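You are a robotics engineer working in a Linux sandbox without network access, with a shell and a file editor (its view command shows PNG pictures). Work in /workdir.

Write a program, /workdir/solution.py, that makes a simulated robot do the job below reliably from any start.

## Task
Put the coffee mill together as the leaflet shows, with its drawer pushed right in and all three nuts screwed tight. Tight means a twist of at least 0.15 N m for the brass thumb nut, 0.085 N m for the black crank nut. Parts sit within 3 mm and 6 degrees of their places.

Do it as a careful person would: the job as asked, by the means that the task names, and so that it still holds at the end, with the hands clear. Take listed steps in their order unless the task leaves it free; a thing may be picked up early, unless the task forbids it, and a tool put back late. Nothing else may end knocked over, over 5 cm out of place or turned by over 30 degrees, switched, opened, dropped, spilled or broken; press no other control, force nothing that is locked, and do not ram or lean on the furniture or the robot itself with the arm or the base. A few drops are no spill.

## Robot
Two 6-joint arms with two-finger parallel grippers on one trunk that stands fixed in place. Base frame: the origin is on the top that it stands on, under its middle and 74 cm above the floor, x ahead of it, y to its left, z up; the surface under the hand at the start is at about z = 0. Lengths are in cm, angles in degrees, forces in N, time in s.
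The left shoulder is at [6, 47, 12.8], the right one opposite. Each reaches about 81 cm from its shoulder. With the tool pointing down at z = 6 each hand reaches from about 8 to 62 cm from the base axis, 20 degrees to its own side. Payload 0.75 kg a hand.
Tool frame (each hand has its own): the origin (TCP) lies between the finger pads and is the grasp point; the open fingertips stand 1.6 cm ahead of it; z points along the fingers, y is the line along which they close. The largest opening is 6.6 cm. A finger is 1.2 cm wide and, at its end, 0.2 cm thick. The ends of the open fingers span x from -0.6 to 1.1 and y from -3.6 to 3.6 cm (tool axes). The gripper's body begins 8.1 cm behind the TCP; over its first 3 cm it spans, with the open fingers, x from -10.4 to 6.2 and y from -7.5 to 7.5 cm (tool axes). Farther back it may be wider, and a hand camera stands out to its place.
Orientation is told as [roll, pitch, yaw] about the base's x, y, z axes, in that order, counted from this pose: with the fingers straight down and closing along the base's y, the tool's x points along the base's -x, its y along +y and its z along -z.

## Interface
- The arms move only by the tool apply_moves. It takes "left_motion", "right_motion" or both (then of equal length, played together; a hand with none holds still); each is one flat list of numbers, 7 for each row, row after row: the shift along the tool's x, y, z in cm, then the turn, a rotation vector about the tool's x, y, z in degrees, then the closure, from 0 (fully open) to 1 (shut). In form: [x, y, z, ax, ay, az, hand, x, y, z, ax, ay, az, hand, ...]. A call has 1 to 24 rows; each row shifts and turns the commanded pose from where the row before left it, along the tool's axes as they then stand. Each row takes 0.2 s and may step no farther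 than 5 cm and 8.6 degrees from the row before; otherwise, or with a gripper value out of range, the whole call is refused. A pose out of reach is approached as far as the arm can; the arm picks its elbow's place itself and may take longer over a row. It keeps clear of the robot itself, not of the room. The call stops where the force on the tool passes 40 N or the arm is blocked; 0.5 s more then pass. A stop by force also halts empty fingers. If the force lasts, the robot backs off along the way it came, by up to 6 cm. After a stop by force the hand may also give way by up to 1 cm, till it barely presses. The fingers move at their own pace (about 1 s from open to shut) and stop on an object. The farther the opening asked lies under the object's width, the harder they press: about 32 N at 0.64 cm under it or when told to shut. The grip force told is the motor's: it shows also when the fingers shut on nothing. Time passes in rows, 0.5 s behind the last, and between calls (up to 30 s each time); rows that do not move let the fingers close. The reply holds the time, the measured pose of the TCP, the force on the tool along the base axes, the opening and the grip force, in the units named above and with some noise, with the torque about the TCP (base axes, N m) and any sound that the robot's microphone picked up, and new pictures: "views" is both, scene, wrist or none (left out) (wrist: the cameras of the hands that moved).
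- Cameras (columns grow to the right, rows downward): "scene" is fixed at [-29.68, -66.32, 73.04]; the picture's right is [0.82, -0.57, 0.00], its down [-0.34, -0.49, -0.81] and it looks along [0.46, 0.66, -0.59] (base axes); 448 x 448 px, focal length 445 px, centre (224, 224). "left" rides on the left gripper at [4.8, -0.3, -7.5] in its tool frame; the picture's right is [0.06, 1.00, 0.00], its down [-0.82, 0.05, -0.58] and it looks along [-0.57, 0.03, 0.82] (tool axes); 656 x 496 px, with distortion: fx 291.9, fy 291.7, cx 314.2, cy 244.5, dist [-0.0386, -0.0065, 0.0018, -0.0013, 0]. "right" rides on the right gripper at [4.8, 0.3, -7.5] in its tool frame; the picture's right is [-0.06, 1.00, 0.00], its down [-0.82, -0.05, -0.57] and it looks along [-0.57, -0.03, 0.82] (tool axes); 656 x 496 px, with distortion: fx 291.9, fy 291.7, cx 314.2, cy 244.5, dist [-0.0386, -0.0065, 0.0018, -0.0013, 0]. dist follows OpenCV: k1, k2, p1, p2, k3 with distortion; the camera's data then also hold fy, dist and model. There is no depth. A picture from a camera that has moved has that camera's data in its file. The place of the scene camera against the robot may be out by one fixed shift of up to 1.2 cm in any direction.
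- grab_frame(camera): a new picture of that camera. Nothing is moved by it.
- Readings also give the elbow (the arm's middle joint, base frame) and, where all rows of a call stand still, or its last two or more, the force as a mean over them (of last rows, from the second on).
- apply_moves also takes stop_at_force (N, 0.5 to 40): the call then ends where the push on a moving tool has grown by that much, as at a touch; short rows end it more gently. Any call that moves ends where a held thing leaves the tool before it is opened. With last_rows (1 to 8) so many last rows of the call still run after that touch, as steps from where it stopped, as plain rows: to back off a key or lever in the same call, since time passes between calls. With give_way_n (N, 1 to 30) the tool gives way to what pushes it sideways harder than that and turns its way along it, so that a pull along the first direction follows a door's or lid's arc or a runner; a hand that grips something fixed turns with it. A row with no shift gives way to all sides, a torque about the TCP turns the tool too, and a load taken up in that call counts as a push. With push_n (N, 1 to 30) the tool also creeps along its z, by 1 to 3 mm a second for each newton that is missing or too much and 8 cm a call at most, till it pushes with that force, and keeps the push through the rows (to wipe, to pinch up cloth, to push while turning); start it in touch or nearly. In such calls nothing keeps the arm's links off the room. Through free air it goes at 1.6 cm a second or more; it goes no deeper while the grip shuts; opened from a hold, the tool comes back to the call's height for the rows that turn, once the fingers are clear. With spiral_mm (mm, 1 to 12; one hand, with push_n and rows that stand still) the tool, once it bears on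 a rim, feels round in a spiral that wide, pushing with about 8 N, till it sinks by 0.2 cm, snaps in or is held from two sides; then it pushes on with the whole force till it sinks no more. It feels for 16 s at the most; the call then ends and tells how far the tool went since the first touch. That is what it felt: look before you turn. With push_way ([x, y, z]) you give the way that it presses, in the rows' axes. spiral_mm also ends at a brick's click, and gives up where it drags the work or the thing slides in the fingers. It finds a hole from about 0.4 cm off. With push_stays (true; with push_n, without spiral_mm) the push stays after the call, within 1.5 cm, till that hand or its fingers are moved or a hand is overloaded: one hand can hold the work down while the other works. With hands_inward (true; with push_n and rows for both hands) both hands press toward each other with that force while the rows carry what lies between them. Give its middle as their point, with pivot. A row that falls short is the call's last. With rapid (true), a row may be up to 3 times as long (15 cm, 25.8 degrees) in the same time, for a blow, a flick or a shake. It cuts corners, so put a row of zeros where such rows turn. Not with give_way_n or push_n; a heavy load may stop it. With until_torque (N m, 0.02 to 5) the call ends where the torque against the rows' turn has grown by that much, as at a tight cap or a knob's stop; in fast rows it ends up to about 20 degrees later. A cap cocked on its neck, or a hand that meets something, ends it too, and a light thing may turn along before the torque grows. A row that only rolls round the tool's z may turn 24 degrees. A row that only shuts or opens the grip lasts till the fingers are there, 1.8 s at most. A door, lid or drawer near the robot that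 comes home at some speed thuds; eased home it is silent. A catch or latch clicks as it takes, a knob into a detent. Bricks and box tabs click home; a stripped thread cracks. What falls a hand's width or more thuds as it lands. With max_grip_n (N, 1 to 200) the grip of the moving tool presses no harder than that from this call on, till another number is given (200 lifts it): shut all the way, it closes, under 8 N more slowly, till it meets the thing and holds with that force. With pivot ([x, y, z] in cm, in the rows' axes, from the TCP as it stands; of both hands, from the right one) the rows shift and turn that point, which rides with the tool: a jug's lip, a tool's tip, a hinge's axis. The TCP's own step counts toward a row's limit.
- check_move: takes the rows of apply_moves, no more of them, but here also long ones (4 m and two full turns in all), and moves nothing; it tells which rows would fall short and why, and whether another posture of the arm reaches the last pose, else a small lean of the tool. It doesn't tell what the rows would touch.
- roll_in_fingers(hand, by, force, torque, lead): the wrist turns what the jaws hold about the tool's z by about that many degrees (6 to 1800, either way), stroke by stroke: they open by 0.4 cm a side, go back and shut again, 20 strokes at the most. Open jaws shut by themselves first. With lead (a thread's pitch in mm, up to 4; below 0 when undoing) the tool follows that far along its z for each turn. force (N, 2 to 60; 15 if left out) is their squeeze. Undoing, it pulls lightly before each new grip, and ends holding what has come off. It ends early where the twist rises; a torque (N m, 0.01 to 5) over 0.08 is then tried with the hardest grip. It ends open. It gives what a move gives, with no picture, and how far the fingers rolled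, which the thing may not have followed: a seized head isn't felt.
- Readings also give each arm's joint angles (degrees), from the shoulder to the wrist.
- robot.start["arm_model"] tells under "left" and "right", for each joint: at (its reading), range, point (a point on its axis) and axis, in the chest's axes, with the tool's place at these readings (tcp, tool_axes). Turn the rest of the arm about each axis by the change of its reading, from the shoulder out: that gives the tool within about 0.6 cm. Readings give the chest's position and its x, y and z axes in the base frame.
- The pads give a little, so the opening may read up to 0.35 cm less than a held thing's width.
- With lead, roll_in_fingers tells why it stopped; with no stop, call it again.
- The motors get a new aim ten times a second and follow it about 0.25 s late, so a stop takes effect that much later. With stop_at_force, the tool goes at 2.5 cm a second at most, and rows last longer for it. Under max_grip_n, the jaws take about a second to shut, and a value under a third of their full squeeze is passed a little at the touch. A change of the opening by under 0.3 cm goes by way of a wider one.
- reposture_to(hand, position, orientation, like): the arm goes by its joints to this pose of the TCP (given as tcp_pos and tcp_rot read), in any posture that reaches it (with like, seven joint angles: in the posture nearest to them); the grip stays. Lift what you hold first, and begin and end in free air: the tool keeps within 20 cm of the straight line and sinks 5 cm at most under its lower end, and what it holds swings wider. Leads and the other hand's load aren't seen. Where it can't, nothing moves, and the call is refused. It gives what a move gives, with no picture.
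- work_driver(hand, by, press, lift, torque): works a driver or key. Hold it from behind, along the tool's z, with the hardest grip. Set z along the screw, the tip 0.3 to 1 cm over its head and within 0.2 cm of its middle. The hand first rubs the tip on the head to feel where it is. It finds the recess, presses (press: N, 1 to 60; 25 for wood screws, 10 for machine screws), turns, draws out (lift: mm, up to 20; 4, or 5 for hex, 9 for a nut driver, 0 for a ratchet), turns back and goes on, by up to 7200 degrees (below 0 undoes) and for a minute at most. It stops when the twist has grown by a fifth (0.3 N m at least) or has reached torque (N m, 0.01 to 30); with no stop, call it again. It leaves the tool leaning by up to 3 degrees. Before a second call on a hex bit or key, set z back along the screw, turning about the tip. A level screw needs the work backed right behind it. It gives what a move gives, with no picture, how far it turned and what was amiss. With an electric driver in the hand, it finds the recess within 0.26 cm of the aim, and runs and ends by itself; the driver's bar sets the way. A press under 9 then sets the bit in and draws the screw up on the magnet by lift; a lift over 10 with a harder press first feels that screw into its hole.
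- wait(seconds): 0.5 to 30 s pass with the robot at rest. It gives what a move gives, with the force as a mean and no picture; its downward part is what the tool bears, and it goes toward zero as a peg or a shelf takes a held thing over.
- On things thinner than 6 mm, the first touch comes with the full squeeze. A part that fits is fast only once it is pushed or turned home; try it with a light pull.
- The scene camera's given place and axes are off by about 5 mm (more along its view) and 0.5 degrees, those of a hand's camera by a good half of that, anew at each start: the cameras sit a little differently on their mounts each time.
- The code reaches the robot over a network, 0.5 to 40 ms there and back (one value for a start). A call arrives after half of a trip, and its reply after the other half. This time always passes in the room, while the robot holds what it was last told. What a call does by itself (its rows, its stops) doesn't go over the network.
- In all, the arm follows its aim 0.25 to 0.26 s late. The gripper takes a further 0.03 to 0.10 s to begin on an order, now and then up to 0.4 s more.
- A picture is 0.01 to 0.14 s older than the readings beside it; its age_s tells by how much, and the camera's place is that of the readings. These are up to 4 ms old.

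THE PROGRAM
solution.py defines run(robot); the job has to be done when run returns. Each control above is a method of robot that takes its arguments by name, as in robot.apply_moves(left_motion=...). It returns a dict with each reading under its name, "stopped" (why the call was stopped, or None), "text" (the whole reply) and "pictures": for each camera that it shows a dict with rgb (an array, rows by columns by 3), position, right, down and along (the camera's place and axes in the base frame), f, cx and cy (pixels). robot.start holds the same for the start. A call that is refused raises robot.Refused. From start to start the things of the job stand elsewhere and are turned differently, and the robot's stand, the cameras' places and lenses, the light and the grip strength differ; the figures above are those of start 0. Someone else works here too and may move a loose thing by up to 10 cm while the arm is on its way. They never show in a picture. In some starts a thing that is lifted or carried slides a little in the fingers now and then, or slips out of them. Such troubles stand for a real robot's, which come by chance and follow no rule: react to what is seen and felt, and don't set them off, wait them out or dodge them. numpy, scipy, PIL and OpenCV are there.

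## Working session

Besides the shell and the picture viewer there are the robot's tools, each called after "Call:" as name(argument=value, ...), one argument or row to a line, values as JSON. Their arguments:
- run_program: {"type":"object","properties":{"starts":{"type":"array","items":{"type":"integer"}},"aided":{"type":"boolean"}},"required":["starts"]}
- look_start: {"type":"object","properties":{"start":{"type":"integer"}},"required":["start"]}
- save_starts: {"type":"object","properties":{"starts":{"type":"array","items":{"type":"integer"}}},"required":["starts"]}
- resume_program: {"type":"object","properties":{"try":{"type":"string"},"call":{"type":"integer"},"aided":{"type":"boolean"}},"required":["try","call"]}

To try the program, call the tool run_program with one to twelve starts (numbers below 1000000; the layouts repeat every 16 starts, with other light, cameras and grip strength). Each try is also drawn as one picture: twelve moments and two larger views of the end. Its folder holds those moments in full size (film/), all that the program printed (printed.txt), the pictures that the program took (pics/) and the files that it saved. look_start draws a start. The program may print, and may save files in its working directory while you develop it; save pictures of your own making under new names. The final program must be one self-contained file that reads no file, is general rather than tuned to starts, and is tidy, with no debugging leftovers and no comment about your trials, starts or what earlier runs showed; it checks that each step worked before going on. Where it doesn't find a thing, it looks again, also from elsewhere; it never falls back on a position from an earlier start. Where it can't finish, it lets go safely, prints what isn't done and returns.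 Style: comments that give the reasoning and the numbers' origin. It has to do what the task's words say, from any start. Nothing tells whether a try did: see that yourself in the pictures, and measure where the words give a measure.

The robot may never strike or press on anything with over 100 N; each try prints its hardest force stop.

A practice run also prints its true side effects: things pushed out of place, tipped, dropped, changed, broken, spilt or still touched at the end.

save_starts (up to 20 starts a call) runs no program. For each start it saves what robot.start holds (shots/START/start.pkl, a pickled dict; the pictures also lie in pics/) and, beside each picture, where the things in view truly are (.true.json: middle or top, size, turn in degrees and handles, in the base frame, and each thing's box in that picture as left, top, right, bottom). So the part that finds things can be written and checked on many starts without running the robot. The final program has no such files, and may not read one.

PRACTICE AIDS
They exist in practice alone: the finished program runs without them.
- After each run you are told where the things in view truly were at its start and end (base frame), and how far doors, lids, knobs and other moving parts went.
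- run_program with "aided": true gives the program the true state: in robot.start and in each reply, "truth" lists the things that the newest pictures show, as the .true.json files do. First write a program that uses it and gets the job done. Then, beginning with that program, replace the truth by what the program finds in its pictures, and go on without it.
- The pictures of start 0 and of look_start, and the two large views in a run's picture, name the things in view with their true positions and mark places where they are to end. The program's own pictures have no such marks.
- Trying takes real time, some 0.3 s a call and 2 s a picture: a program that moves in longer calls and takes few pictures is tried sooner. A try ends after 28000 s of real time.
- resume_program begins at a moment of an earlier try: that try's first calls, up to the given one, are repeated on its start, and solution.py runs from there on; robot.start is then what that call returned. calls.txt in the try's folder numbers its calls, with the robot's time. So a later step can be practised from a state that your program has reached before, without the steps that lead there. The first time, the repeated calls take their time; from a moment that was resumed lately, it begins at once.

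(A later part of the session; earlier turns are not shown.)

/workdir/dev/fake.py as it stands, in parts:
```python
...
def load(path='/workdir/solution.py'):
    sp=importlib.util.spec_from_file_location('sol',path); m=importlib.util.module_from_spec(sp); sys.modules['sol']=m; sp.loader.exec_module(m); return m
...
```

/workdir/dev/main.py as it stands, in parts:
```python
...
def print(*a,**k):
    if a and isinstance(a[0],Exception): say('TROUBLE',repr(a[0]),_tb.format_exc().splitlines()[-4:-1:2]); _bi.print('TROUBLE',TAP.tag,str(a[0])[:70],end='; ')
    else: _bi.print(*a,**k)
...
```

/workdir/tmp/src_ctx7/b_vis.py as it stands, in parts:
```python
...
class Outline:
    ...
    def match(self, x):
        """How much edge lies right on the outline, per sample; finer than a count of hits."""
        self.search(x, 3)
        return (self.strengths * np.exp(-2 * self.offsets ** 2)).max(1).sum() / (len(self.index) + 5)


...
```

```bash
cd /workdir; ls dev; cat dev/mk.sh dev/ed.py; cat dev/t26.py dev/t27.py dev/t31.py dev/fake.py dev/smoke.py; ls; ls tries | tail -30
```

```text
calls.py
dbg.py
dims.py
e1.py
e2.py
e3.py
e4.py
e5.py
e6.py
e7.py
e8.py
e9.py
e_probe.py
ed.py
fake.py
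geo.py
hand.py
harness.py
ins.py
kin.py
lg.py
lib0.py
main.py
mk.sh
mont.py
prof.py
sheet.py
show.py
slips.py
smoke.py
t1.py
t10.py
t11.py
t12.py
t13.py
t14.py
t15.py
t16.py
t17.py
t18.py
t19.py
t2.py
t20.py
t21.py
t22.py
t23.py
t24.py
t25.py
t26.py
t27.py
t28.py
t29.py
t3.py
t30.py
t31.py
t32.py
t33.py
t34.py
t4.py
t5.py
t6.py
t7.py
t8.py
t9.py
tr.sh
tw.py
txt.py
x1.py
#!/bin/sh
# usage: mk.sh 'json config' [checkpoint] [experiment file]
cd /workdir; cat src/[a-z]_*.py dev/harness.py dev/main.py $3 > solution.py; echo "$1" > tmp/dev.json; [ -n "$2" ] && echo /workdir/runs/$2 > tmp/resume.txt; python -c "import runpy; runpy.run_path(\"solution.py\")" && echo built
def sub(f,a,b,n=1):
    f='/workdir/src/'+f; s=open(f).read(); assert s.count(a)>=1,(f,a); assert n!=1 or s.count(a)==1,(f,a,s.count(a)); open(f,'w').write(s.replace(a,b))
def block(f,start,end,new):
    f='/workdir/src/'+f; s=open(f).read(); assert s.count(start)==1,(f,start,s.count(start)); i=s.index(start); j=s.index(end,i+1) if end else len(s); open(f,'w').write(s[:i]+new+s[j:])
"""offline feasibility of drawer, fork and grasps over all layouts"""
from lg import *
import time,traceback
def cell(n,y=None):
    r=fake.Fake(S,n); c=Assembly(r); T=layout(n); c.surveyed=True; nuts=list(c.thumb_nuts)
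    key={'spindle block':c.block,'spindle':c.spindle,'drawer':c.drawer,'ring burr':c.burr,'iron hopper':c.hopper,'bush':c.bush,'cover':c.cover,'collar':c.collar,'steel crank':c.crank,'crank nut':c.crank_nut,'leaflet':c.leaflet,'case':c.case}
    for k,p in T:
        t=key.get(k) or (nuts.pop(0) if nuts else None)
        if t: t.pose=p
    if c.block.pose is None and c.spindle.pose is not None: c.block.pose=raised(c.spindle.pose,-.7)
    if c.case.pose is None:
        if y is None: return None
        c.case.pose=flat(18.5,y)
    for a in c.arms: c.rest(a)
    return c
if __name__=='__main__':
  for n in map(int,sys.argv[1:]):
    c=cell(n)
    for c in [c] if c else [cell(n,2),cell(n,-3)]:
        t0=time.time()
        try: g=c.room_for_drawer(c.left)
        except Exception as e: print(n,'FAIL',c.case.pose[1,3],traceback.format_exc()[-100:],[t.name for t in c.loose if t.pose is None]); continue
        here=c.case.pose; c.case.pose=g; G=next(c.grasps(c.drawer,[g@c.drawer_at(OFFERED)],[DRAWER_LEAN]),(c.case,np.eye(4)))
        print(n,'case',here[:2,3],'move',gap(g,here)[[0,1,5]],'drawer',c.drawer.pose[:2,3],'%.0f'%yaw_of(c.drawer.pose),G[0].name,'lean %.0f'%(180-tilt_of(G[1])),'%.1fs'%(time.time()-t0))
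import sys,re; sys.path.insert(0,'/workdir/dev')
from lg import *
from scipy.optimize import least_squares
P=pickle.load(open('/workdir/runs/023_start10/probe.pkl','rb')); Q=[]
for z,yaw,lean,az,t,poses in P:
    m=re.search(r'fall short: row ([\d, ]+) \(row (\d+): (.*?); short by ([\d.]+) cm',t)
    if m and 'body' in m[3] and int(m[2])>4 and float(m[4])<1.2:
        k=int(m[2]); q=frame(unit([*poses[4][:2,3],0])*float(m[4]))@poses[k]; Q.append((z,yaw,lean,az,q))
print(len(Q))
B=hand_boxes(6.6)
def bd(points):
    beyond=np.abs(points[:,None]-B.mean(1))-(B[:,1]-B[:,0])/2
    return norm(np.maximum(beyond,0),axis=-1)+np.minimum(beyond.max(-1),0)
zs=np.arange(0,56,.5)
def res(x,info=False):
    cx=np.interp(zs,[0,10,25,40,55],[0,x[0],x[1],x[2],x[3]]); r=np.interp(zs,[0,4.2,4.5,10,14,25,55],[x[4],x[4],x[5],x[5],x[6],x[7],x[8]])
    out=[]
    for z,yaw,lean,az,q in Q:
        d=bd(apply(inv(q),np.column_stack([cx,0*zs,zs])))-r[:,None]; i=np.unravel_index(d.argmin(),d.shape); out.append((d.min(),zs[i[0]],i[1]))
    return out if info else np.array(out)[:,0]
f=least_squares(res,[-.5,-7,-13,-20,4.4,3.4,3,3,3],loss='soft_l1',f_scale=.5); print(f.x,np.std(res(f.x)))
I=np.array(res(f.x,True))
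for b in np.unique(I[:,2]): s=I[I[:,2]==b]; print(b,len(s),'mean %.2f sd %.2f max %.2f'%(s[:,0].mean(),s[:,0].std(),s[:,0].max()),'z',s[:,1].min(),s[:,1].max())
for q,i in zip(Q,I):
    if abs(i[0])>1: print(q[:4],i.round(1))
d=np.array([box_distance(B,apply(inv(q[4]),MAST.cloud)) for q in Q]); print(np.percentile(d,[0,10,50,75,90,95,100]).round(2))
print([(q[:4],round(x,1)) for q,x in zip(Q,d) if x>.25])
from t26 import *
c=cell(13,2)
t=c.thumb_nuts[0]; t.pose=flat(8.1,2.5)
def table():
  cloud=c.cloud(but=[t]); print('case',c.case.pose[:2,3],len(c.mounted))
  for lean in (-48,-35,-24,-12,0,12,24,35,48):
    row=[]
    for yaw in range(-180,180,15):
        pose=t.pose@t.hold(yaw,lean); r=c.left.clearance(pose,cloud,2.06+1.6,1.5); ok=''.join(a.name[0] for a in c.arms if a.joints_for(pose) is not None)
        if r>0.2: row.append('%d:%.1f%s'%(yaw,r,ok))
    if row: print('  ',lean,' '.join(row))
table()
for p,s in ((c.drawer,c.drawer_at(0)),(c.spindle,flat(0,0,0,6.4)),(c.burr,flat(0,0,0,8.6)),(c.hopper,flat(0,0,-45,10)),(c.thumb_nuts[1],flat(*STUDS[0],0,10.42))): c.mounted[p]=s; p.pose=None
for x,y in ((20.5,0),(21.5,0),(22.5,1)): c.case.pose=flat(x,y); table()
from scipy.spatial.transform import Rotation
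import pickle,numpy as np,importlib.util,sys,time
def load(path='/workdir/solution.py'):
    sp=importlib.util.spec_from_file_location('sol',path); m=importlib.util.module_from_spec(sp); sys.modules['sol']=m; sp.loader.exec_module(m); return m
class Fake:
    """kinematic stand-in, to catch plain errors before a real try"""
    class Refused(Exception): pass
    def __init__(s,S,n):
        s.S=S; s.start=pickle.load(open(f'/workdir/shots/{n}/start.pkl','rb')); s.o=dict(s.start); s.arms={h:S.Arm(s,h) for h in('left','right')}; s.n=0; s.t=0
    def apply_moves(s,**k):
        S=s.S; s.n+=1
        for h,a in s.arms.items():
            if h+'_motion' not in k: continue
            R=np.reshape(k[h+'_motion'],(-1,7)); T=a.reading; q=a.joints; s.t+=.5+.2*len(R)
            for r in R:
                assert 0<=r[6]<=1 and np.linalg.norm(r[:3])<=5 and np.linalg.norm(r[3:6])<=8.6,r
                T=T@S.twist(r); q=a.unchain(T,q)
            s.o.update({h+'_tcp_pos':T[:3,3],h+'_tcp_rot':Rotation.from_matrix(T[:3,:3]@S.FINGERS_DOWN).as_euler('xyz',degrees=True),h+'_joint angles':np.insert(q,2,0),h+'_width':6.6*(1-r[6])}); a.read(s.o)
        return dict(s.o)
    def check_move(s,**k): return {'text':'every row is in reach'}
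    def grab_frame(s,camera):
        a=s.arms[camera]; C=a.reading@a.told_mount
        if getattr(s,'pics',None):
            p=min((d['pic'] for d in s.pics if d['name']==camera),key=lambda p:np.linalg.norm(p['position']-C[:3,3])+20*np.linalg.norm(p['right']-C[:3,0])); return {'pictures':{camera:p}}
        return {'pictures':{camera:dict(s.start['pictures'][camera],position=C[:3,3],right=C[:3,0],down=C[:3,1],along=C[:3,2])}}
if __name__=='__main__':
    import os; os.chdir('/workdir/tmp'); S=load(); r=Fake(S,int(sys.argv[1])); r.pics=len(sys.argv)>2 and pickle.load(open(f'/workdir/runs/{sys.argv[2]}/log.pkl','rb'))['log']; t=time.time(); S.run(r); print('calls',r.n,'sim',r.t,'cpu',time.time()-t)
"""runs the new steps on the kinematic stand-in with vision stubbed, to catch plain errors"""
from t26 import *
import builtins
S.say=lambda *a:None; S._true=lambda n:(); S._txt=lambda r:''
c=cell(int(sys.argv[1]),2); F=c.robot
Assembly.sight=lambda s,a,but=():(None,s.case.pose)
class X: pass
def insp(s,v,case,part,*a):
    f=X(); f.pose=s.mounted[part]; f.score=.9; f.x=np.zeros(6); return f
Assembly.inspect=insp; Handling.spot=lambda s,a,t:0; Handling.check_load=lambda s,a,v:None; Arm.look=lambda a:None
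g=Arm.grip
def grip(a,w,force=200):
    r=g(a,w,force)
    if w==0: a.width=WIDTH; a.closure=1-WIDTH/6.6
    return r
Arm.grip=grip
def press(a,f,d=0,**k): a.slide(raised(a.tool,-d))
Arm.press=press
ro=Arm.roll
def roll(a,angle,adv=0,**k):
    for _ in range(40): ro(a,angle/40,adv/40)
    a.torque=np.array([0,0,.3 if k or angle==2.5 else a.torque[2]]); a.reply={}
Arm.roll=roll
tk=Handling.take
def take(s,t,*a,**k):
    global WIDTH; WIDTH=t.grip.width; return tk(s,t,*a,**k)
Handling.take=take
mv=Assembly.move_case
def move(s,g):
    global WIDTH; WIDTH=4.65; return mv(s,g)
Assembly.move_case=move
for name,f in c.steps()[1:]:
    t=F.t
    try: f()
    except Trouble as e: import traceback; traceback.print_exc(); print(c.left.joints,c.right.joints); break
    print(name,'%.0f'%(F.t-t),end='; ')
__pycache__
dev
pics
runs
shots
solution.py
src
start0
tmpls: cannot access 'tries': No such file or directory
```

```bash
cd /workdir; cat dev/lg.py dev/harness.py dev/main.py dev/show.py dev/tr.sh dev/txt.py; ls runs | tail -30; du -sh runs; df -h . | tail -1; nproc
```

```text
import sys,os; sys.path.insert(0,'/workdir/dev')
from dbg import *
import fake
os.system('cd /workdir; cat src/[a-z]_*.py > tmp/sol_%d.py'%os.getpid()); S=fake.load('/workdir/tmp/sol_%d.py'%os.getpid()); os.remove('/workdir/tmp/sol_%d.py'%os.getpid())
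globals().update({k:v for k,v in vars(S).items() if k[0]!='_'})
class R: pass
class Log:
    def __init__(s,run):
        D=s.D=pickle.load(open(f'/workdir/runs/{run}/log.pkl','rb')); r=R(); r.start=D['start']; s.arms={n:Arm(r,n) for n in('left','right')}; s.calls=D.get('calls'); s.log=D['log']
    def view(s,d):
        if isinstance(d,int): d=[e for e in s.log if e['n']==d][0]
        p=dict(d['pic']); a=s.arms[d['name']]
        if p['rgb'].ndim<3: p['rgb']=cv2.imdecode(p['rgb'],1)
        a.joints,a.width,a.errors=d['joints'],d['width'],d['errors']; a.mount=d.get('mount',a.mount); a.robot=R(); a.robot.grab_frame=lambda camera:{'pictures':{camera:p}}
        v=a.look(); v.tag,v.n,v.truth,v.d=d['tag'],d.get('n'),d['truth'],d; return v
    def views(s,tag=None): return [s.view(d) for d in s.log if tag is None or d['tag']==tag]
SH={'spindle block':BLOCK,'spindle':SPINDLE,'drawer':DRAWER,'ring burr':BURR,'iron hopper':HOPPER,'bush':BUSH,'cover':COVER,'collar':COLLAR,'steel crank':CRANK,'thumb nut':THUMB_NUT,'crank nut':CRANK_NUT,'leaflet':LEAFLET,'case':CASE}
def true_pose(t):
    k=[k for k in SH if k in t['name']][0]; x,y,z=t['centre']; yaw=t['yaw']
    if k=='drawer': return k,flat(x,y,yaw+90)@flat(-4,0)
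    if k=='steel crank': return k,flat(x,y,yaw)@flat(-1.1,0)
    if k=='leaflet': return k,flat(x,y,yaw+90)@flat(-9.65,0)
    return k,flat(x,y,yaw+90*(k=='case'),.7*(k=='spindle'))
def crop(v,shape,pose,size=400,pad=16,gamma=.65,tag=None):
    u=v.pixels(apply(inv(v.pose)@pose,shape.corners)); lo,hi=np.clip(u.min(0)-pad,0,[655,495]).astype(int),np.clip(u.max(0)+pad,0,[656,496]).astype(int)
    if (hi-lo).min()<5: return np.zeros((9,9,3),np.uint8)
    return pic(v.rgb[lo[1]:hi[1],lo[0]:hi[0]],size/(hi-lo).max(),gamma,tag)
def target(v):
    key={'hopper':'iron hopper','crank':'steel crank'}.get(v.tag,v.tag)
    P=[p for p in map(true_pose,v.truth) if p[0]==key]
    return min(P,key=lambda p:norm((p[1]-v.pose)[:3,3])) if P else (None,None)

import glob
def layout(n):
    T={}
    for f in glob.glob(f'/workdir/shots/{n}/**/*.true.json',recursive=True):
        d=json.load(open(f)); d=d if isinstance(d,list) else next(v for v in d.values() if isinstance(v,list))
        for t in d: T[t['name']+(str(t['centre']) if 'thumb' in t['name'] else '')]=t
    return [true_pose(t) for t in T.values()]


# ---- development harness (never part of the final program)
import pickle as _pk, json as _js, os as _os, time as _tm, builtins as _bi, traceback as _tb
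np.set_printoptions(precision=2,suppress=True,linewidth=220)
class Tap:
    def __init__(s,robot,start,n=0):
        s.robot,s.start,s.n,s.Refused=robot,start,n,robot.Refused; s.calls=[]; s.views=[]; s.tag=''; s.truth={}; s.t=0; s.note(robot.start)
    def note(s,o):
        s.last=o; s.t=o.get('t',s.t)
        for t in o.get('truth') or []: s.truth[t['name']]=t
    def __getattr__(s,name):
        f=getattr(s.robot,name)
        def call(**k):
            if s.t>getattr(s,'cap',1e9): raise RuntimeError('time cap')
            o=f(**k); s.n+=1; s.note(o); s.calls.append((s.n,name,s.tag,k,{a:b for a,b in o.items() if a not in('pictures',)}))
            if o.get('stopped'): say('STOP',o['stopped'][:150])
            return o
        return call
TAP=None
def say(*a):
    with open('trace.txt','a') as f: _bi.print('[%d %.0f]'%(TAP.n,TAP.t),*[('%.3f'%x if isinstance(x,float) else x) for x in a],file=f)
_look=Arm.look
def _rec(a):
    v=_look(a); p=dict(TAP.last['pictures'][a.name]); p['rgb']=cv2.imencode('.png',p['rgb'])[1]; v.n=TAP.n
    TAP.views.append(dict(n=TAP.n,name=a.name,pic=p,tag=TAP.tag,joints=v.joints,width=a.width,truth=TAP.last.get('truth'),errors=a.errors,mount=a.mount,pose=v.pose,held=a.held and a.held.name,grasp=a.grasp)); return v
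Arm.look=_rec
def _plain(v,things):
    if isinstance(v,Thing): return ('@thing',things.index(v))
    if isinstance(v,dict): return ('@dict',[(_plain(k,things),_plain(x,things)) for k,x in v.items()])
    if isinstance(v,list): return ('@list',[_plain(x,things) for x in v])
    if v is None or isinstance(v,(int,float,str,np.ndarray,np.generic,tuple)): return v
    raise TypeError
def _unplain(v,things):
    if isinstance(v,tuple) and v and isinstance(v[0],str):
        if v[0]=='@thing': return things[v[1]]
        if v[0]=='@dict': return {_unplain(k,things):_unplain(x,things) for k,x in v[1]}
        if v[0]=='@list': return [_unplain(x,things) for x in v[1]]
    return v
def _objects(c): things=[c.case,c.leaflet,*c.loose]; return things,[c,*c.arms,*things]
def checkpoint(c,label):
    things,objs=_objects(c); state=[]
    for o in objs:
        d={}
        for k,v in vars(o).items():
            if k in('reply','level','period','colour','robot','arms') or (o in things and k not in('pose','home')): continue
            try: d[k]=_plain(v,things)
            except (TypeError,ValueError): pass
        state.append(d)
    _pk.dump(dict(start=TAP.start,state=state,n=TAP.n,label=label),open('ck_%d.pkl'%TAP.n,'wb')); say('CHECKPOINT',label)
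def begin(robot,Class):
    """returns the cell, and the checkpoint's label if this is a resumed try"""
    global TAP
    ck=None
    if robot.start.get('t',0)>0 or 'arm_model' not in robot.start: ck=_pk.load(open(open('/workdir/tmp/resume.txt').read().strip(),'rb'))
    TAP=Tap(robot,ck['start'] if ck else robot.start,ck['n'] if ck else 0); c=Class(TAP)
    if ck:
        things,objs=_objects(c)
        for o,d in zip(objs,ck['state']): vars(o).update({k:_unplain(v,things) for k,v in d.items()})
        if 'left_tcp_pos' in robot.start:
            for a in c.arms: a.read(robot.start)
    return c,ck and ck['label']
def finish(): _pk.dump(dict(log=TAP.views,calls=TAP.calls,start=TAP.start,fits=getattr(TAP,'fits',[])),open('log.pkl','wb'))
_fit=Fit.__init__
def _fit2(s,outlines,x,sigma,blurs):
    _fit(s,outlines,x,sigma,blurs)
    if TAP and getattr(outlines[0].view,'n',0) and TAP.tag!='survey':
        TAP.fits.append([(o.view.n,NAMES.get(id(o.shape),'?'),s.score,(o.at+o.across*o.shift(s.x)[:,None]).astype(np.float16),o.hits(s.x),s.x) for o in outlines])
Fit.__init__=_fit2
NAMES={id(v):k for k,v in list(globals().items()) if isinstance(v,Shape)}
def _show(r):
    if isinstance(r,Fit): return 'fit %.2f/%d%s %s'%(r.score,r.count,' w%.2f'%r.worth if hasattr(r,'worth') else '',r.x[:6])
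    if isinstance(r,np.ndarray) and r.shape==(4,4): return '(%.2f %.2f %.2f y%.1f t%.1f)'%(*r[:3,3],yaw_of(r if r[2,2]>0 else r@frame(turn=FINGERS_DOWN)),min(tilt_of(r),180-tilt_of(r)))
    if isinstance(r,(Arm,Thing)): return r.name
    if isinstance(r,(tuple,list)): return ' '.join(_show(x) for x in r[:6])
    if isinstance(r,float): return '%.2f'%r
    return '' if isinstance(r,(View,cKDTree)) else str(r)[:60]
def watch(C,name,extra=None,args=True):
    if not hasattr(C,name): return
    f=getattr(C,name)
    def g(s,*a,**k):
        r=f(s,*a,**k); say(name,_show(a) if args else '','->',_show(r),*(extra(s,r,*a,**k) if extra else ())); return r
    setattr(C,name,g)
def _true(name):
    t=[t for t in TAP.last.get('truth') or TAP.truth.values() if name.split()[-1] in t['name'] and name.split()[0] in t['name'] and (name!='hopper' or 'iron' in t['name']) and (name!='crank' or 'steel' in t['name']) and (name!='spindle' or 'steel' in t['name'])]
    if name=='thumb nut': t=sorted(t,key=lambda x:min(norm(np.array(x['centre'])-a.tool[:3,3]) for a in TAP.cell.arms))[:1]
    return ['TRUE %s y%d t%d z%s'%(x['centre'][:2],x['yaw'],x['tilt'],x['foot_top_z'][0]) for x in t]
watch(Search,'judge',lambda s,r,t,g:() if TAP.tag=='survey' else ()) if 0 else None
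watch(Handling,'spot',lambda s,r,a,t:(_show(t.pose),'%.2f'%TAP.fits[-1][0][2] if TAP.fits else '',*_true(t.name)))
watch(Handling,'reach_for',args=False)
watch(Handling,'seek',lambda s,r,t:(_show(t.pose),*_true(t.name)))
watch(Handling,'check_load',lambda s,r,a,v:('w%.2f'%a.width,'grasp',a.grasp[:3,3],*_true(a.held.name)),args=False)
def _txt(r): return [l.replace('the commanded pose is now the measured one','') for l in r['text'].splitlines() if not l.startswith(('left','right','chest','t:'))]
watch(Arm,'glide',lambda a,r,g,*x,**k:(x[:2],gap(a.tool,g),'F',a.force.round(),*(_true(a.held.name) if a.held else ())),args=False)
watch(Arm,'press',lambda a,r,*x,**k:(k,_show(a.tool),'F',a.force.round(),*(_true(a.held.name) if a.held else ()),_txt(a.reply)),args=False)
watch(Assembly,'sight',lambda s,r,a,**k:('%.2f'%TAP.fits[-1][0][2],*_true('case')),args=False)
watch(Assembly,'line_up',args=False)
watch(Assembly,'inspect',lambda s,r,v,c,p,*x:(p.name,_show(r.pose),*_true(p.name)),args=False)
watch(Assembly,'room_for_drawer',lambda s,r,a:(_show(s.case.pose),))
watch(Assembly,'move_case',lambda s,r,g:(_show(s.case.pose),*_true('case')))
watch(Assembly,'drawer_gap',lambda s,r,a:(*_true('drawer'),*_true('case')))
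watch(Assembly,'put_down')
watch(Assembly,'check_seat')
watch(Assembly,'find_case',lambda s,r:(_show(s.case.pose),*_true('case')))
_run=run
def print(*a,**k):
    if a and isinstance(a[0],Exception): say('TROUBLE',repr(a[0]),_tb.format_exc().splitlines()[-4:-1:2]); _bi.print('TROUBLE',TAP.tag,str(a[0])[:70],end='; ')
    else: _bi.print(*a,**k)
def run(robot):
    global Assembly
    cfg=_js.load(open('/workdir/tmp/dev.json')); Class=Assembly; c,label=begin(robot,Assembly); TAP.fits=[]; TAP.cell=c; t0=_tm.process_time()
    cfg.update(cfg.get(_os.getcwd().split('start')[-1],{})); TAP.cap=cfg.get('cap',1e9)
    steps=c.steps(); names=[n for n,_ in steps]
    steps=[(n,f) for n,f in steps[names.index(label)+1 if label else 0:names.index(cfg.get('until',names[-1]))+1] if not any(n.startswith(s) for s in cfg.get('skip',()))]
    def tagged(name,f):
        def g():
            TAP.tag=name; f(); say('DONE',name,'cpu %.0f'%(_tm.process_time()-t0)); checkpoint(c,name)
        return g
    c.steps=lambda:[(n,tagged(n,f)) for n,f in steps]
    Assembly=lambda robot:c
    try: _run(robot); _bi.print('t %.0f'%TAP.t)
    except Exception as e:
        say(_tb.format_exc()); _bi.print('FAILED',TAP.tag,repr(e)[:150])
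    finally: Assembly=Class; finish()
"""show.py run n [n...] [-z] [-a]: logged views with the last fit of each shape"""
import sys; sys.path.insert(0,'/workdir/dev')
from dbg import *
def show(run,ns,zoom=False,sc=1,dot=True,D=None):
    D=D or pickle.load(open(f'/workdir/runs/{run}/log.pkl','rb')); out=[]
    for n in ns:
        d=D['log'][n] if n<0 else [e for e in D['log'] if e['n']==n][0]; n=d['n']; rgb=cv2.imdecode(d['pic']['rgb'],1)
        best={}
        for f in D['fits']:
            for o in f:
                if o[0]==n and (o[1] not in best or o[2]>=best[o[1]][2]-.02): best[o[1]]=o
        lo,hi=np.array([0,0]),np.array([656,496]); s=sc
        if zoom:
            pts=np.concatenate([o[3].astype(float) for k,o in best.items() if zoom is True or k in zoom] or [np.array([[200,100],[450,300.]])])
            lo,hi=np.maximum(pts.min(0)-25,0),np.minimum(pts.max(0)+25,[656,496]); s=min(5,600*sc/(hi-lo).max())
        im=pic(rgb,s,.7)
        if dot:
          for o in best.values():
            dots(im,o[3][o[4]].astype(float),(0,255,255),s); dots(im,o[3][~o[4]].astype(float),(255,0,255),s)
        im=im[int(lo[1]*s):int(hi[1]*s),int(lo[0]*s):int(hi[0]*s)].copy()
        cv2.putText(im,'%s %d '%(run[-7:],n)+' '.join('%s %.2f'%(k[:5],o[2]) for k,o in best.items()),(3,14),0,.45,(255,255,255),1); out.append(im)
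    return out
if __name__=='__main__':
    ims=[]; zoom=False; sc=1; dot=True; cols=2
    for a in sys.argv[1:]:
        if a=='-z': zoom=True
        elif a.startswith('-z'): zoom=a[2:].split(',')
        elif a.startswith('-s'): sc=float(a[2:])
        elif a.startswith('-c'): cols=int(a[2:])
        elif a=='-n': dot=False
        else:
            run,ns=a.split(':'); run=run if '_' in run else run.replace('s','_start'); ims+=show(run,[int(x) for x in ns.split(',')],zoom,sc,dot)
    montage(ims,min(cols,len(ims)))
#!/bin/sh
# tr.sh run from to [pattern]
r=$(echo $1 | sed 's/s/_start/'); awk -v a=$2 -v b=$3 '/^\[[0-9]+ /{n=substr($1,2)+0} n>=a&&n<=b' /workdir/runs/$r/trace.txt | grep -v '^  \|Traceback\|CHECKP' | grep -E "${4:-.}" | sed 's/  */ /g; s/\[ /[/g; s/the left tool went since the first touch/went/; s/the right tool went since the first touch/went/; s/stopped in row [0-9]* (.* hand): //; s/it sank and bears again, or is held from two sides/SANK/' | cut -c1-${W:-190}
"""txt.py run a b: reply texts"""
import sys,pickle,numpy as np
np.set_printoptions(precision=1,suppress=True,linewidth=200)
run=sys.argv[1]; run=run if '_' in run else run.replace('s','_start')
D=pickle.load(open(f'/workdir/runs/{run}/log.pkl','rb'))
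for n,name,tag,k,o in D['calls']:
    if int(sys.argv[2])<=n<=int(sys.argv[3]):
        h='left' if 'left_motion' in k or k.get('hand')=='left' or k.get('camera')=='left' else 'right'
        print(n,name[:5],h,np.array(o.get(h+'_tcp_pos',[])),np.array(o.get(h+'_tcp_rot',[])),np.array(o.get(h+'_joint angles',[])),np.array(o.get(h+'_elbow',[])),[l[:260] for l in o['text'].splitlines() if not l.startswith(('left','right','chest','t:'))][:3])
021_start1
021_start2
021_start3
021_start5
021_start7
022_start1
022_start10
022_start3
022_start4
022_start5
022_start6
022_start8
022_start9
023_start10
024_start11
024_start12
024_start13
024_start14
024_start4
024_start9
025_start10
025_start11
025_start12
025_start13
025_start14
025_start15
025_start3
025_start4
025_start5
025_start9
4.2G	runs
/dev/vda        252G  5.7G   76G   7% /
2
```

```bash
cd /workdir; python dev/show.py -zCRANK_NUT -c3 -s0.7 025s4:736,740,749; sh dev/tr.sh 025s4 725 800 | head -50
```

```text
[727 917] glide -> True (1.1, 1.5) [0.04 -0.02 1.08 0.22 -0.25 -0.21] F [0. 1. 5.]
[728 917] spot right crank nut -> 0.00 (1.59 -25.05 -0.05 y-3.7 t0.0) 0.69 TRUE [1.1, -25.0] y-54 t0 z0.0
[733 922] glide -> True (0,) [-0.03 -0.06 0.04 0.25 -0.02 -0.01] F [-1. -0. 6.]
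[736 924] check_load -> fit 0.71/58 [-0.05 -0.01 0.02 0. -0.29 -0.03] w2.07 grasp [-0.12 -0.01 1.7 ] TRUE [1.1, -24.9] y-53 t0 z2.7
[740 929] check_load -> fit 0.69/57 [-0.01 -0. 0.01 0.03 -0.15 0.07] w2.07 grasp [-0.13 -0.01 1.71] TRUE [18.6, -0.2] y-81 t2 z18.7
[740 929] sight -> (18.49 0.21 0.13 y-0.4 t0.3) 0.93 TRUE [18.3, 0.0] y-91 t0 z0.0
[746 935] glide -> True (1.45,) [0.07 0. 1.55 -0.08 0. 0.04] F [4. 18. 5.] TRUE [18.3, -0.1] y-80 t0 z18.7
[746 935] line_up -> (18.40 0.02 18.92 y77.7 t0.3)
[748 938] press -> None {} (18.39 0.05 19.59 y77.7 t0.4) F [5. 16. 8.] TRUE [18.3, -0.1] y-80 t1 z17.8 []
[749 938] check_load -> fit 0.76/66 [0.17 -0.01 -0.35 0.03 -15.1 -1.67] w2.07 grasp [-0.08 -0.01 1.29] TRUE [18.3, -0.1] y-80 t1 z17.8
[749 938] sight -> (18.49 0.15 0.06 y-0.4 t0.2) 0.85 TRUE [18.3, 0.0] y-91 t0 z0.0
[749 938] SUNK 0.667 [-0.04 0.02 1.16 15.62 -3.47 1.65] TRUE [18.3, -0.1] y-80 t1 z17.8
[751 940] check_load -> fit 0.73/66 [-0. -0.01 0.01 0.02 0.19 0.25] w2.01 grasp [-0.08 -0.02 1.3 ] TRUE [18.2, -0.1] y-80 t1 z18.9
[751 940] sight -> (18.52 0.22 0.16 y-0.4 t0.5) 0.85 TRUE [18.3, 0.0] y-91 t0 z0.0
[751 940] TROUBLE Trouble("the right arm can't go straight to [18.5 0.4 21.2]") [' ~~~~~~~~~^^^^^^^^^^^^^^^^^^^^^^^^^^^^', ' raise Trouble(f"the {self.name} arm can\'t go straight to {goal[:
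[757 945] check_load -> fit 0.80/65 [-0.01 0.01 -0.01 -0.03 -0.43 0.02] w2.01 grasp [-0.09 -0.01 1.29] TRUE [18.1, 0.3] y-21 t14 z18.5
[757 945] sight -> (18.49 0.14 0.06 y-0.4 t0.3) 0.92 TRUE [18.3, 0.0] y-91 t0 z0.0
[762 950] glide -> True (1.45,) [0.02 -0. 1.54 0.06 -0.14 0.17] F [4. 23. 6.] TRUE [18.4, 0.1] y-20 t14 z17.8
[762 950] line_up -> (18.39 0.34 18.40 y136.4 t15.8)
[764 953] press -> None {} (18.40 0.24 19.53 y135.8 t15.2) F [3. 16. 12.] TRUE [18.3, 0.0] y-21 t0 z17.8 []
[765 963] STOP SANK; the commanded pose is now the measured one
[765 963] press -> None {'spiral_mm': 4} (18.42 0.13 18.93 y135.2 t13.7) F [2. 13. 7.] TRUE [18.3, 0.0] y-17 t0 z17.8 ['went: [0.05, -0.1, -0.57]', 'SANK; ']
[766 963] check_load -> fit 0.73/57 [0.02 0.02 -0.45 -0.01 6.15 0.07] w1.89 grasp [-0.06 0. 0.86] TRUE [18.3, 0.0] y-17 t0 z17.8
[766 963] sight -> (18.46 0.10 0.05 y-0.5 t0.4) 0.84 TRUE [18.3, 0.0] y-91 t0 z0.0
[766 963] SUNK 0.523 [-0.01 -0.07 0.95 -0.08 -5.15 -0.83] TRUE [18.3, 0.0] y-17 t0 z17.8
[774 975] glide -> True (0, 1) [0.04 0.02 0.05 0.13 0.14 0.01] F [1. -0. 6.]
[774 975] FORK [73.24 -11.56 141.92 -3.13 -23.12 -0.72] [0.04 0.02 0.05 0.13 0.14 0.01] TRUE [18.3, -1.1] y-91 t0 z16.1
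[776 980] FORKED 1.800 TRUE [18.3, -1.0] y-92 t0 z16.1 TRUE [18.3, 0.0] y-91 t0 z0.0
[780 987] sight -> (18.46 -0.11 0.11 y-0.3 t0.5) 0.80 TRUE [18.3, 0.0] y-91 t0 z0.0
[788 994] glide -> True (0.5,) [-0.06 0.02 0.05 0.54 0.22 0.07] F [-3. 13. -4.]
[790 1001] STROKE [0.08 -0.01 -0.04] 0.420 1.910 159.603 [-0.13 0.13 -0.01] [-0. -1. 1.] [] TRUE [18.5, 0.0] y24 t1 z17.7 TRUE [18.4, 0.0] y-109 t1 z6.3 TRUE [18.3, 0.0] y-91 t0 z0.0
[794 1011] STROKE [0.15 0.05 0. ] 0.340 1.960 159.502 [-0.3 0.01 0.01] [-2. 12. -1.] [] TRUE [18.5, 0.1] y66 t1 z17.6 TRUE [18.4, 0.1] y-109 t1 z6.3 TRUE [18.3, 0.0] y-91 t0 z0.0
[798 1023] STROKE [0.11 0.11 0.01] 0.260 1.980 159.534 [-0.1 -0.1 0.01] [-2. 8. 0.] [] TRUE [18.5, 0.1] y112 t1 z17.6 TRUE [18.4, 0.1] y-109 t1 z6.4 TRUE [18.3, 0.0] y-91 t0 z0.0
```

```bash
cd /workdir; cp -r src tmp/src_ctx8; python dev/t27.py; python dev/t31.py
```

```text
145
[ -0.71  -5.1  -10.35 -13.86   4.56   2.45   1.87   1.58   0.94] 0.513996513506758
0.0 3 mean 0.08 sd 0.02 max 0.11 z 4.0 18.5
2.0 6 mean 0.25 sd 0.24 max 0.60 z 3.5 27.5
3.0 38 mean -0.15 sd 0.31 max 0.74 z 4.0 30.0
4.0 4 mean 0.29 sd 0.37 max 0.88 z 2.0 18.5
6.0 2 mean 0.28 sd 0.03 max 0.31 z 3.5 3.5
7.0 15 mean -0.14 sd 0.26 max 0.26 z 4.0 30.0
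8.0 23 mean 0.16 sd 0.32 max 0.59 z 11.0 34.0
9.0 20 mean -0.43 sd 0.68 max 0.46 z 10.0 35.0
10.0 25 mean 0.37 sd 0.35 max 1.33 z 10.5 37.0
11.0 9 mean -0.70 sd 0.66 max 0.17 z 24.0 46.0
(3, 135, 24, -45) [ 1.3 10.5 10. ]
(8, -90, 0, -90) [-1.2 16.   9. ]
(8, -90, 24, -90) [-1.2 18.   9. ]
(8, -45, -24, -90) [-1.7 28.  11. ]
(8, 135, 24, -90) [-1.7 28.  11. ]
(14, -45, 0, -45) [-1.6 22.5  9. ]
(14, -45, -24, -90) [-1. 34. 11.]
(14, -45, -24, -45) [-2.1 20.   9. ]
(20, 0, -24, -45) [-1.2 25.   9. ]
(28, 135, 0, -90) [ 1.1 37.  10. ]
[-1.84 -0.88 -0.45 -0.18  0.18  0.31  0.63]
[((3, -45, 0, -90), np.float64(0.4)), ((3, -45, 24, -45), np.float64(0.6)), ((3, 0, 24, -90), np.float64(0.6)), ((3, 45, 0, -90), np.float64(0.5)), ((3, 45, -24, -45), np.float64(0.5)), ((3, 90, 0, -90), np.float64(0.3)), ((3, 135, 24, -45), np.float64(0.4)), ((3, 180, -24, -90), np.float64(0.5)), ((8, -45, 24, -45), np.float64(0.3))]
case [18.5  2. ] 0
case [20.5  0. ] 5
   -48 -90:0.4
   48 90:0.4
case [21.5  0. ] 5
   -48 -90:0.4
   48 90:0.4
case [22.5  1. ] 5
   -48 -90:0.3
   48 90:0.3
```

View /workdir/tmp/m.png

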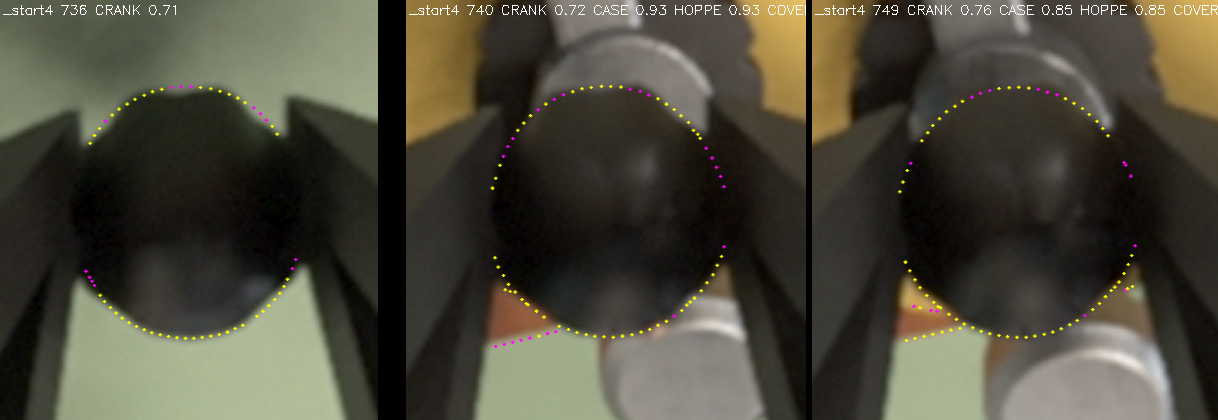

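```bash
cd /workdir; cat > dev/t35.py <<'EOF'
import re,glob,collections,numpy as np
np.set_printoptions(precision=2,suppress=True,linewidth=200)
D=collections.defaultdict(list)
for f in sorted(glob.glob('/workdir/runs/02[2-5]_*/trace.txt')):
    cur=[]
    for l in open(f):
        m=re.match(r'\[(\d+) \d+\] check_load\s+-> fit ([\d.]+)/(\d+) \[([^\]]*)\].*TRUE.* t(\d+) z',l)
        if m: cur.append((f.split('/')[-2],int(m[1]),float(m[2]),int(m[3]),np.array(m[4].split(),float),int(m[5])))
        m=re.match(r'\[\d+ \d+\] DONE (.*) cpu',l)
        if m: D[m[1]]+=cur; cur=[]
for k,v in D.items():
    if not v: continue
    s=np.array([x[2] for x in v]); n=np.array([x[3] for x in v])
    print(k,len(v),'score',np.percentile(s,[0,10,50,90]),'count',np.percentile(n,[0,50,100]))
    for x in v:
        if abs(x[4][4])>3.5 or np.abs(x[4][:3]).max()>.25: print('    ',x)
EOF
python dev/t35.py
```

```text
drawer 175 score [0.59 0.69 0.75 0.79] count [407. 717. 786.]
     ('022_start1', 151, 0.76, 727, array([ 0.14, -0.  ,  0.28, -0.09, -2.66, -0.28]), 1)
     ('022_start6', 160, 0.72, 674, array([ 0.02,  0.  ,  0.11, -0.16,  4.47,  0.44]), 7)
     ('024_start9', 122, 0.68, 738, array([ 0.02,  0.01, -0.1 ,  0.7 , -4.36, -0.24]), 1)
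     ('024_start9', 124, 0.81, 663, array([ 0.01, -0.01,  0.07,  0.36,  6.73,  1.01]), 5)
     ('024_start9', 138, 0.71, 572, array([ 0.01,  0.  , -0.02, -0.22, -3.89, -0.36]), 1)
     ('025_start10', 123, 0.76, 716, array([ 0.01, -0.  , -0.03,  0.05, -4.23, -0.02]), 1)
     ('025_start10', 125, 0.76, 639, array([ 0.01, -0.  ,  0.03,  0.8 ,  7.97,  0.79]), 6)
     ('025_start9', 119, 0.74, 760, array([ 0.04, -0.  , -0.04,  0.81, -6.18, -1.28]), 2)
     ('025_start9', 133, 0.71, 777, array([ 0.05, -0.  , -0.03,  0.61, -5.28, -0.7 ]), 1)
     ('025_start9', 135, 0.67, 770, array([-0.01,  0.  ,  0.04, -0.68,  8.26,  1.39]), 4)
spindle 107 score [0.51 0.63 0.72 0.77] count [236. 342. 365.]
ring burr 101 score [0.67 0.74 0.82 0.89] count [323. 460. 490.]
     ('025_start14', 274, 0.89, 386, array([ 0.09, -0.01,  0.33,  0.04,  4.05, -0.21]), 4)
hopper 71 score [0.64 0.72 0.77 0.81] count [683. 847. 882.]
     ('022_start8', 405, 0.75, 851, array([ 0.12, -0.01, -1.  ,  6.44,  0.52,  3.55]), 6)
     ('022_start8', 407, 0.72, 809, array([-0.17, -0.07, -0.15,  2.6 , -8.99,  1.68]), 8)
     ('022_start8', 409, 0.76, 772, array([ -0.23,  -0.01,  -0.12,  -0.43, -10.72,   1.65]), 10)
     ('025_start5', 319, 0.74, 876, array([ 0.  ,  0.  ,  0.37,  0.13,  0.62, -4.1 ]), 2)
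first thumb nut 40 score [0.67 0.74 0.79 0.83] count [144. 154. 165.]
     ('025_start14', 363, 0.77, 161, array([ 0.33,  0.01, -0.22, -0.83,  1.55, -0.99]), 0)
second thumb nut 31 score [0.62 0.68 0.78 0.82] count [152. 157. 164.]
bush 30 score [0.66 0.71 0.77 0.81] count [116. 182. 201.]
cover 46 score [0.76 0.79 0.83 0.87] count [414. 470. 480.]
collar 29 score [0.7  0.75 0.79 0.83] count [190. 246. 257.]
crank 32 score [0.67 0.75 0.79 0.85] count [344.  395.5 444. ]
     ('025_start14', 675, 0.77, 378, array([ 0.01,  0.  , -0.12,  0.08, -4.63, -0.79]), 6)
crank nut 32 score [0.52 0.64 0.73 0.8 ] count [54. 58. 70.]
     ('022_start6', 802, 0.77, 64, array([  0.02,  -0.01,  -0.19,   0.19, -11.51,   0.77]), 0)
     ('022_start8', 842, 0.8, 54, array([-0.03, -0.02, -0.04,  0.13, -7.82, -0.22]), 0)
     ('025_start3', 739, 0.71, 54, array([-0.04,  0.  ,  0.01, -0.05,  6.21,  0.8 ]), 0)
     ('025_start4', 749, 0.76, 66, array([  0.17,  -0.01,  -0.35,   0.03, -15.1 ,  -1.67]), 1)
     ('025_start4', 766, 0.73, 57, array([ 0.02,  0.02, -0.45, -0.01,  6.15,  0.07]), 0)
     ('025_start5', 763, 0.78, 62, array([ 0.18, -0.01, -0.35,  0.16, -4.  ,  2.44]), 2)
     ('025_start9', 796, 0.75, 63, array([ 0.08, -0.01, -0.2 , -0.09, -5.79, -0.06]), 3)
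```

```bash
cd /workdir; sh dev/tr.sh 025s5 700 765 | head -40; python - <<'EOF'
import pickle,numpy as np
np.set_printoptions(precision=2,suppress=True,linewidth=200)
D=pickle.load(open('/workdir/runs/025_start5/log.pkl','rb'))
for n,name,tag,k,o in D['calls']:
    if 722<=n<=750 and name=='apply_moves':
        h='left' if 'left_motion' in k else 'right'
        R=np.reshape(k[h+'_motion'],(-1,7))
        print(n,h,np.array(o[h+'_tcp_pos']),R[:,:3].sum(0),np.array(o[h+'_wrist_force']),o['stopped'])
EOF
```

```text
[706 888] sight -> (18.24 0.06 0.12 y1.2 t0.2) 0.92 TRUE [18.7, -0.1] y-90 t0 z0.0
[706 888] inspect -> fit 0.80/404 [0.06 -0.12 -0.01 -0.17 -0.17 2.05] crank (-0.12 -0.06 16.14 y-87.9 t0.2) TRUE [18.6, -1.1] y-88 t0 z16.1
[706 888] inspect -> fit 0.62/53 [-0. -0. 0. 0.4 0.06 0.93] spindle (0.00 0.01 6.34 y-147.8 t0.7) TRUE [18.6, -0.1] y92 t0 z6.3
[706 888] check_seat right crank -> True (18.09 0.05 16.27 y-86.8 t0.3)
[706 888] DONE crank cpu 99
[711 896] reach_for -> right (0.11 0.41 1.77 y75.0 t12.0)
[712 896] spot right crank nut -> 0.18 (9.11 -31.52 -0.17 y0.0 t0.0) 0.66 TRUE [9.2, -31.5] y-80 t0 z0.0
[715 899] glide -> True (1.1, 1.5) [-0.02 0.03 1.06 -0.04 0.12 -0.21] F [-0. 2. 5.]
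[716 899] spot right crank nut -> 0.02 (9.12 -31.54 -0.23 y0.6 t0.0) 0.62 TRUE [9.2, -31.5] y-80 t0 z0.0
[725 908] glide -> True (0,) [0.01 -0.05 0.1 -0.01 -0.1 -0.41] F [-0. -9. 37.]
[726 909] STOP the force on the tool passed its limit at 45 N (the readings are from after the stop); the commanded pose is now the me
[731 917] reach_for -> right (-0.16 0.16 1.82 y-45.0 t12.0)
[732 917] spot right crank nut -> 0.31 (9.40 -31.68 -0.18 y-0.8 t0.0) 0.85 TRUE [9.4, -31.6] y-78 t0 z0.0
[734 919] glide -> False (1.1, 1.5) [-0.13 0.06 3.51 -0.19 0.14 0.58] F [-1. 7. -2.]
[738 922] reach_for -> right (-0.16 0.16 1.82 y-45.0 t12.0)
[739 922] spot right crank nut -> 0.05 (9.37 -31.65 -0.14 y0.6 t0.0) 0.78 TRUE [9.4, -31.6] y-78 t0 z0.0
[741 925] glide -> False (1.1, 1.5) [-0.05 0.12 3.1 0.07 -0.28 -0.26] F [0. -0. 4.]
[745 932] reach_for -> right (0.11 0.41 1.77 y75.0 t12.0)
[746 932] spot right crank nut -> 0.11 (9.32 -31.55 -0.20 y0.9 t0.0) 0.61 TRUE [9.4, -31.6] y-78 t0 z0.0
[749 935] glide -> True (1.1, 1.5) [0.01 -0.06 1.19 -0.07 0.03 0.03] F [1. 1. 4.]
[750 935] spot right crank nut -> 0.04 (9.29 -31.55 -0.22 y1.2 t0.0) 0.65 TRUE [9.4, -31.6] y-78 t0 z0.0
[755 940] glide -> True (0,) [-0.01 -0.01 0.09 -0.1 -0.08 -0.27] F [-0. 1. 12.]
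[758 943] check_load -> fit 0.70/59 [-0.05 -0.01 -0.01 0.04 -0.04 -0.1 ] w2.07 grasp [-0.06 -0. 1.9 ] TRUE [9.5, -31.5] y-78 t0 z2.4
[763 950] check_load -> fit 0.78/62 [0.18 -0.01 -0.35 0.16 -4. 2.44] w2.08 grasp [0.07 -0.03 1.53] TRUE [19.0, 0.0] y-18 t2 z18.6
[763 950] sight -> (18.19 0.11 0.10 y1.0 t0.4) 0.92 TRUE [18.7, -0.1] y-90 t0 z0.0
[765 951] check_load -> fit 0.77/60 [0.02 -0.01 -0.01 0.05 0.56 0.22] w2.08 grasp [0.09 -0.03 1.52] TRUE [18.8, 0.0] y-16 t3 z19.7
[765 951] sight -> (18.19 0.10 0.12 y1.0 t0.5) 0.94 TRUE [18.7, -0.1] y-90 t0 z0.0
722 right [  9.5  -31.21   1.59] [-0.04 -0.03  0.07] [ 0.1 -3.9 23.6] None
723 right [  9.5  -31.2    1.59] [-0.33  0.04 -0.12] [ -2.1 -13.6  23.9] None
724 right [  9.49 -31.19   1.58] [0.29 0.02 0.28] [ 0.4 -6.8 30.4] None
725 right [  9.49 -31.19   1.58] [-0.01  0.04  0.08] [-0.2 -9.4 37.3] None
726 right [  8.83 -30.98   1.58] [0. 0. 0.] [-9.7  0.8 10.2] stopped in row 1 (right hand): the force on the tool passed its limit at 45 N (the readings are from after the stop); the commanded pose is now the measured one
727 right [  8.76 -30.92   1.63] [0. 0. 0.] [-0.2  0.7  1.2] None
728 right [  9.5  -31.33   5.28] [ 0.55  0.   -3.99] [-0.1  1.  -6.1] None
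731 right [  9.36 -31.37   5.14] [ 0.74 -0.61  0.59] [0.3 0.7 5.4] None
733 right [  9.33 -31.42   5.1 ] [-0.22 -0.08 -0.23] [-0.3  6.1 -0.8] None
734 right [  9.35 -31.42   5.1 ] [0.22 0.12 1.44] [-1.1  7.2 -1.9] None
735 right [  9.26 -31.56   8.68] [-0.65  0.15 -3.85] [ 0.2  0.7 -6.4] None
738 right [  9.62 -31.54   5.3 ] [ 0.43 -0.08  3.91] [-0.8 -0.3  4.3] None
740 right [  9.43 -31.34   5.4 ] [ 0.45  0.15 -0.51] [ 1.  -5.5 -1.8] None
741 right [  9.39 -31.33   4.74] [-0.08 -0.27  1.71] [ 0.4 -0.4  4.2] None
742 right [  9.46 -31.41   8.21] [-0.68  0.18 -3.96] [-0.7  1.5 -6.6] None
745 right [  9.46 -31.3    5.21] [-0.37  0.1   3.42] [0.1 2.6 1.7] None
747 right [  9.76 -31.02   5.27] [-0.74 -0.17 -0.41] [-1.8 -4.4  0. ] None
748 right [  9.69 -31.23   3.94] [0.38 0.08 1.7 ] [0.9 0.4 4.6] None
749 right [  9.69 -31.21   2.7 ] [-0.34  0.03  1.27] [0.9 1.  4.5] None
```

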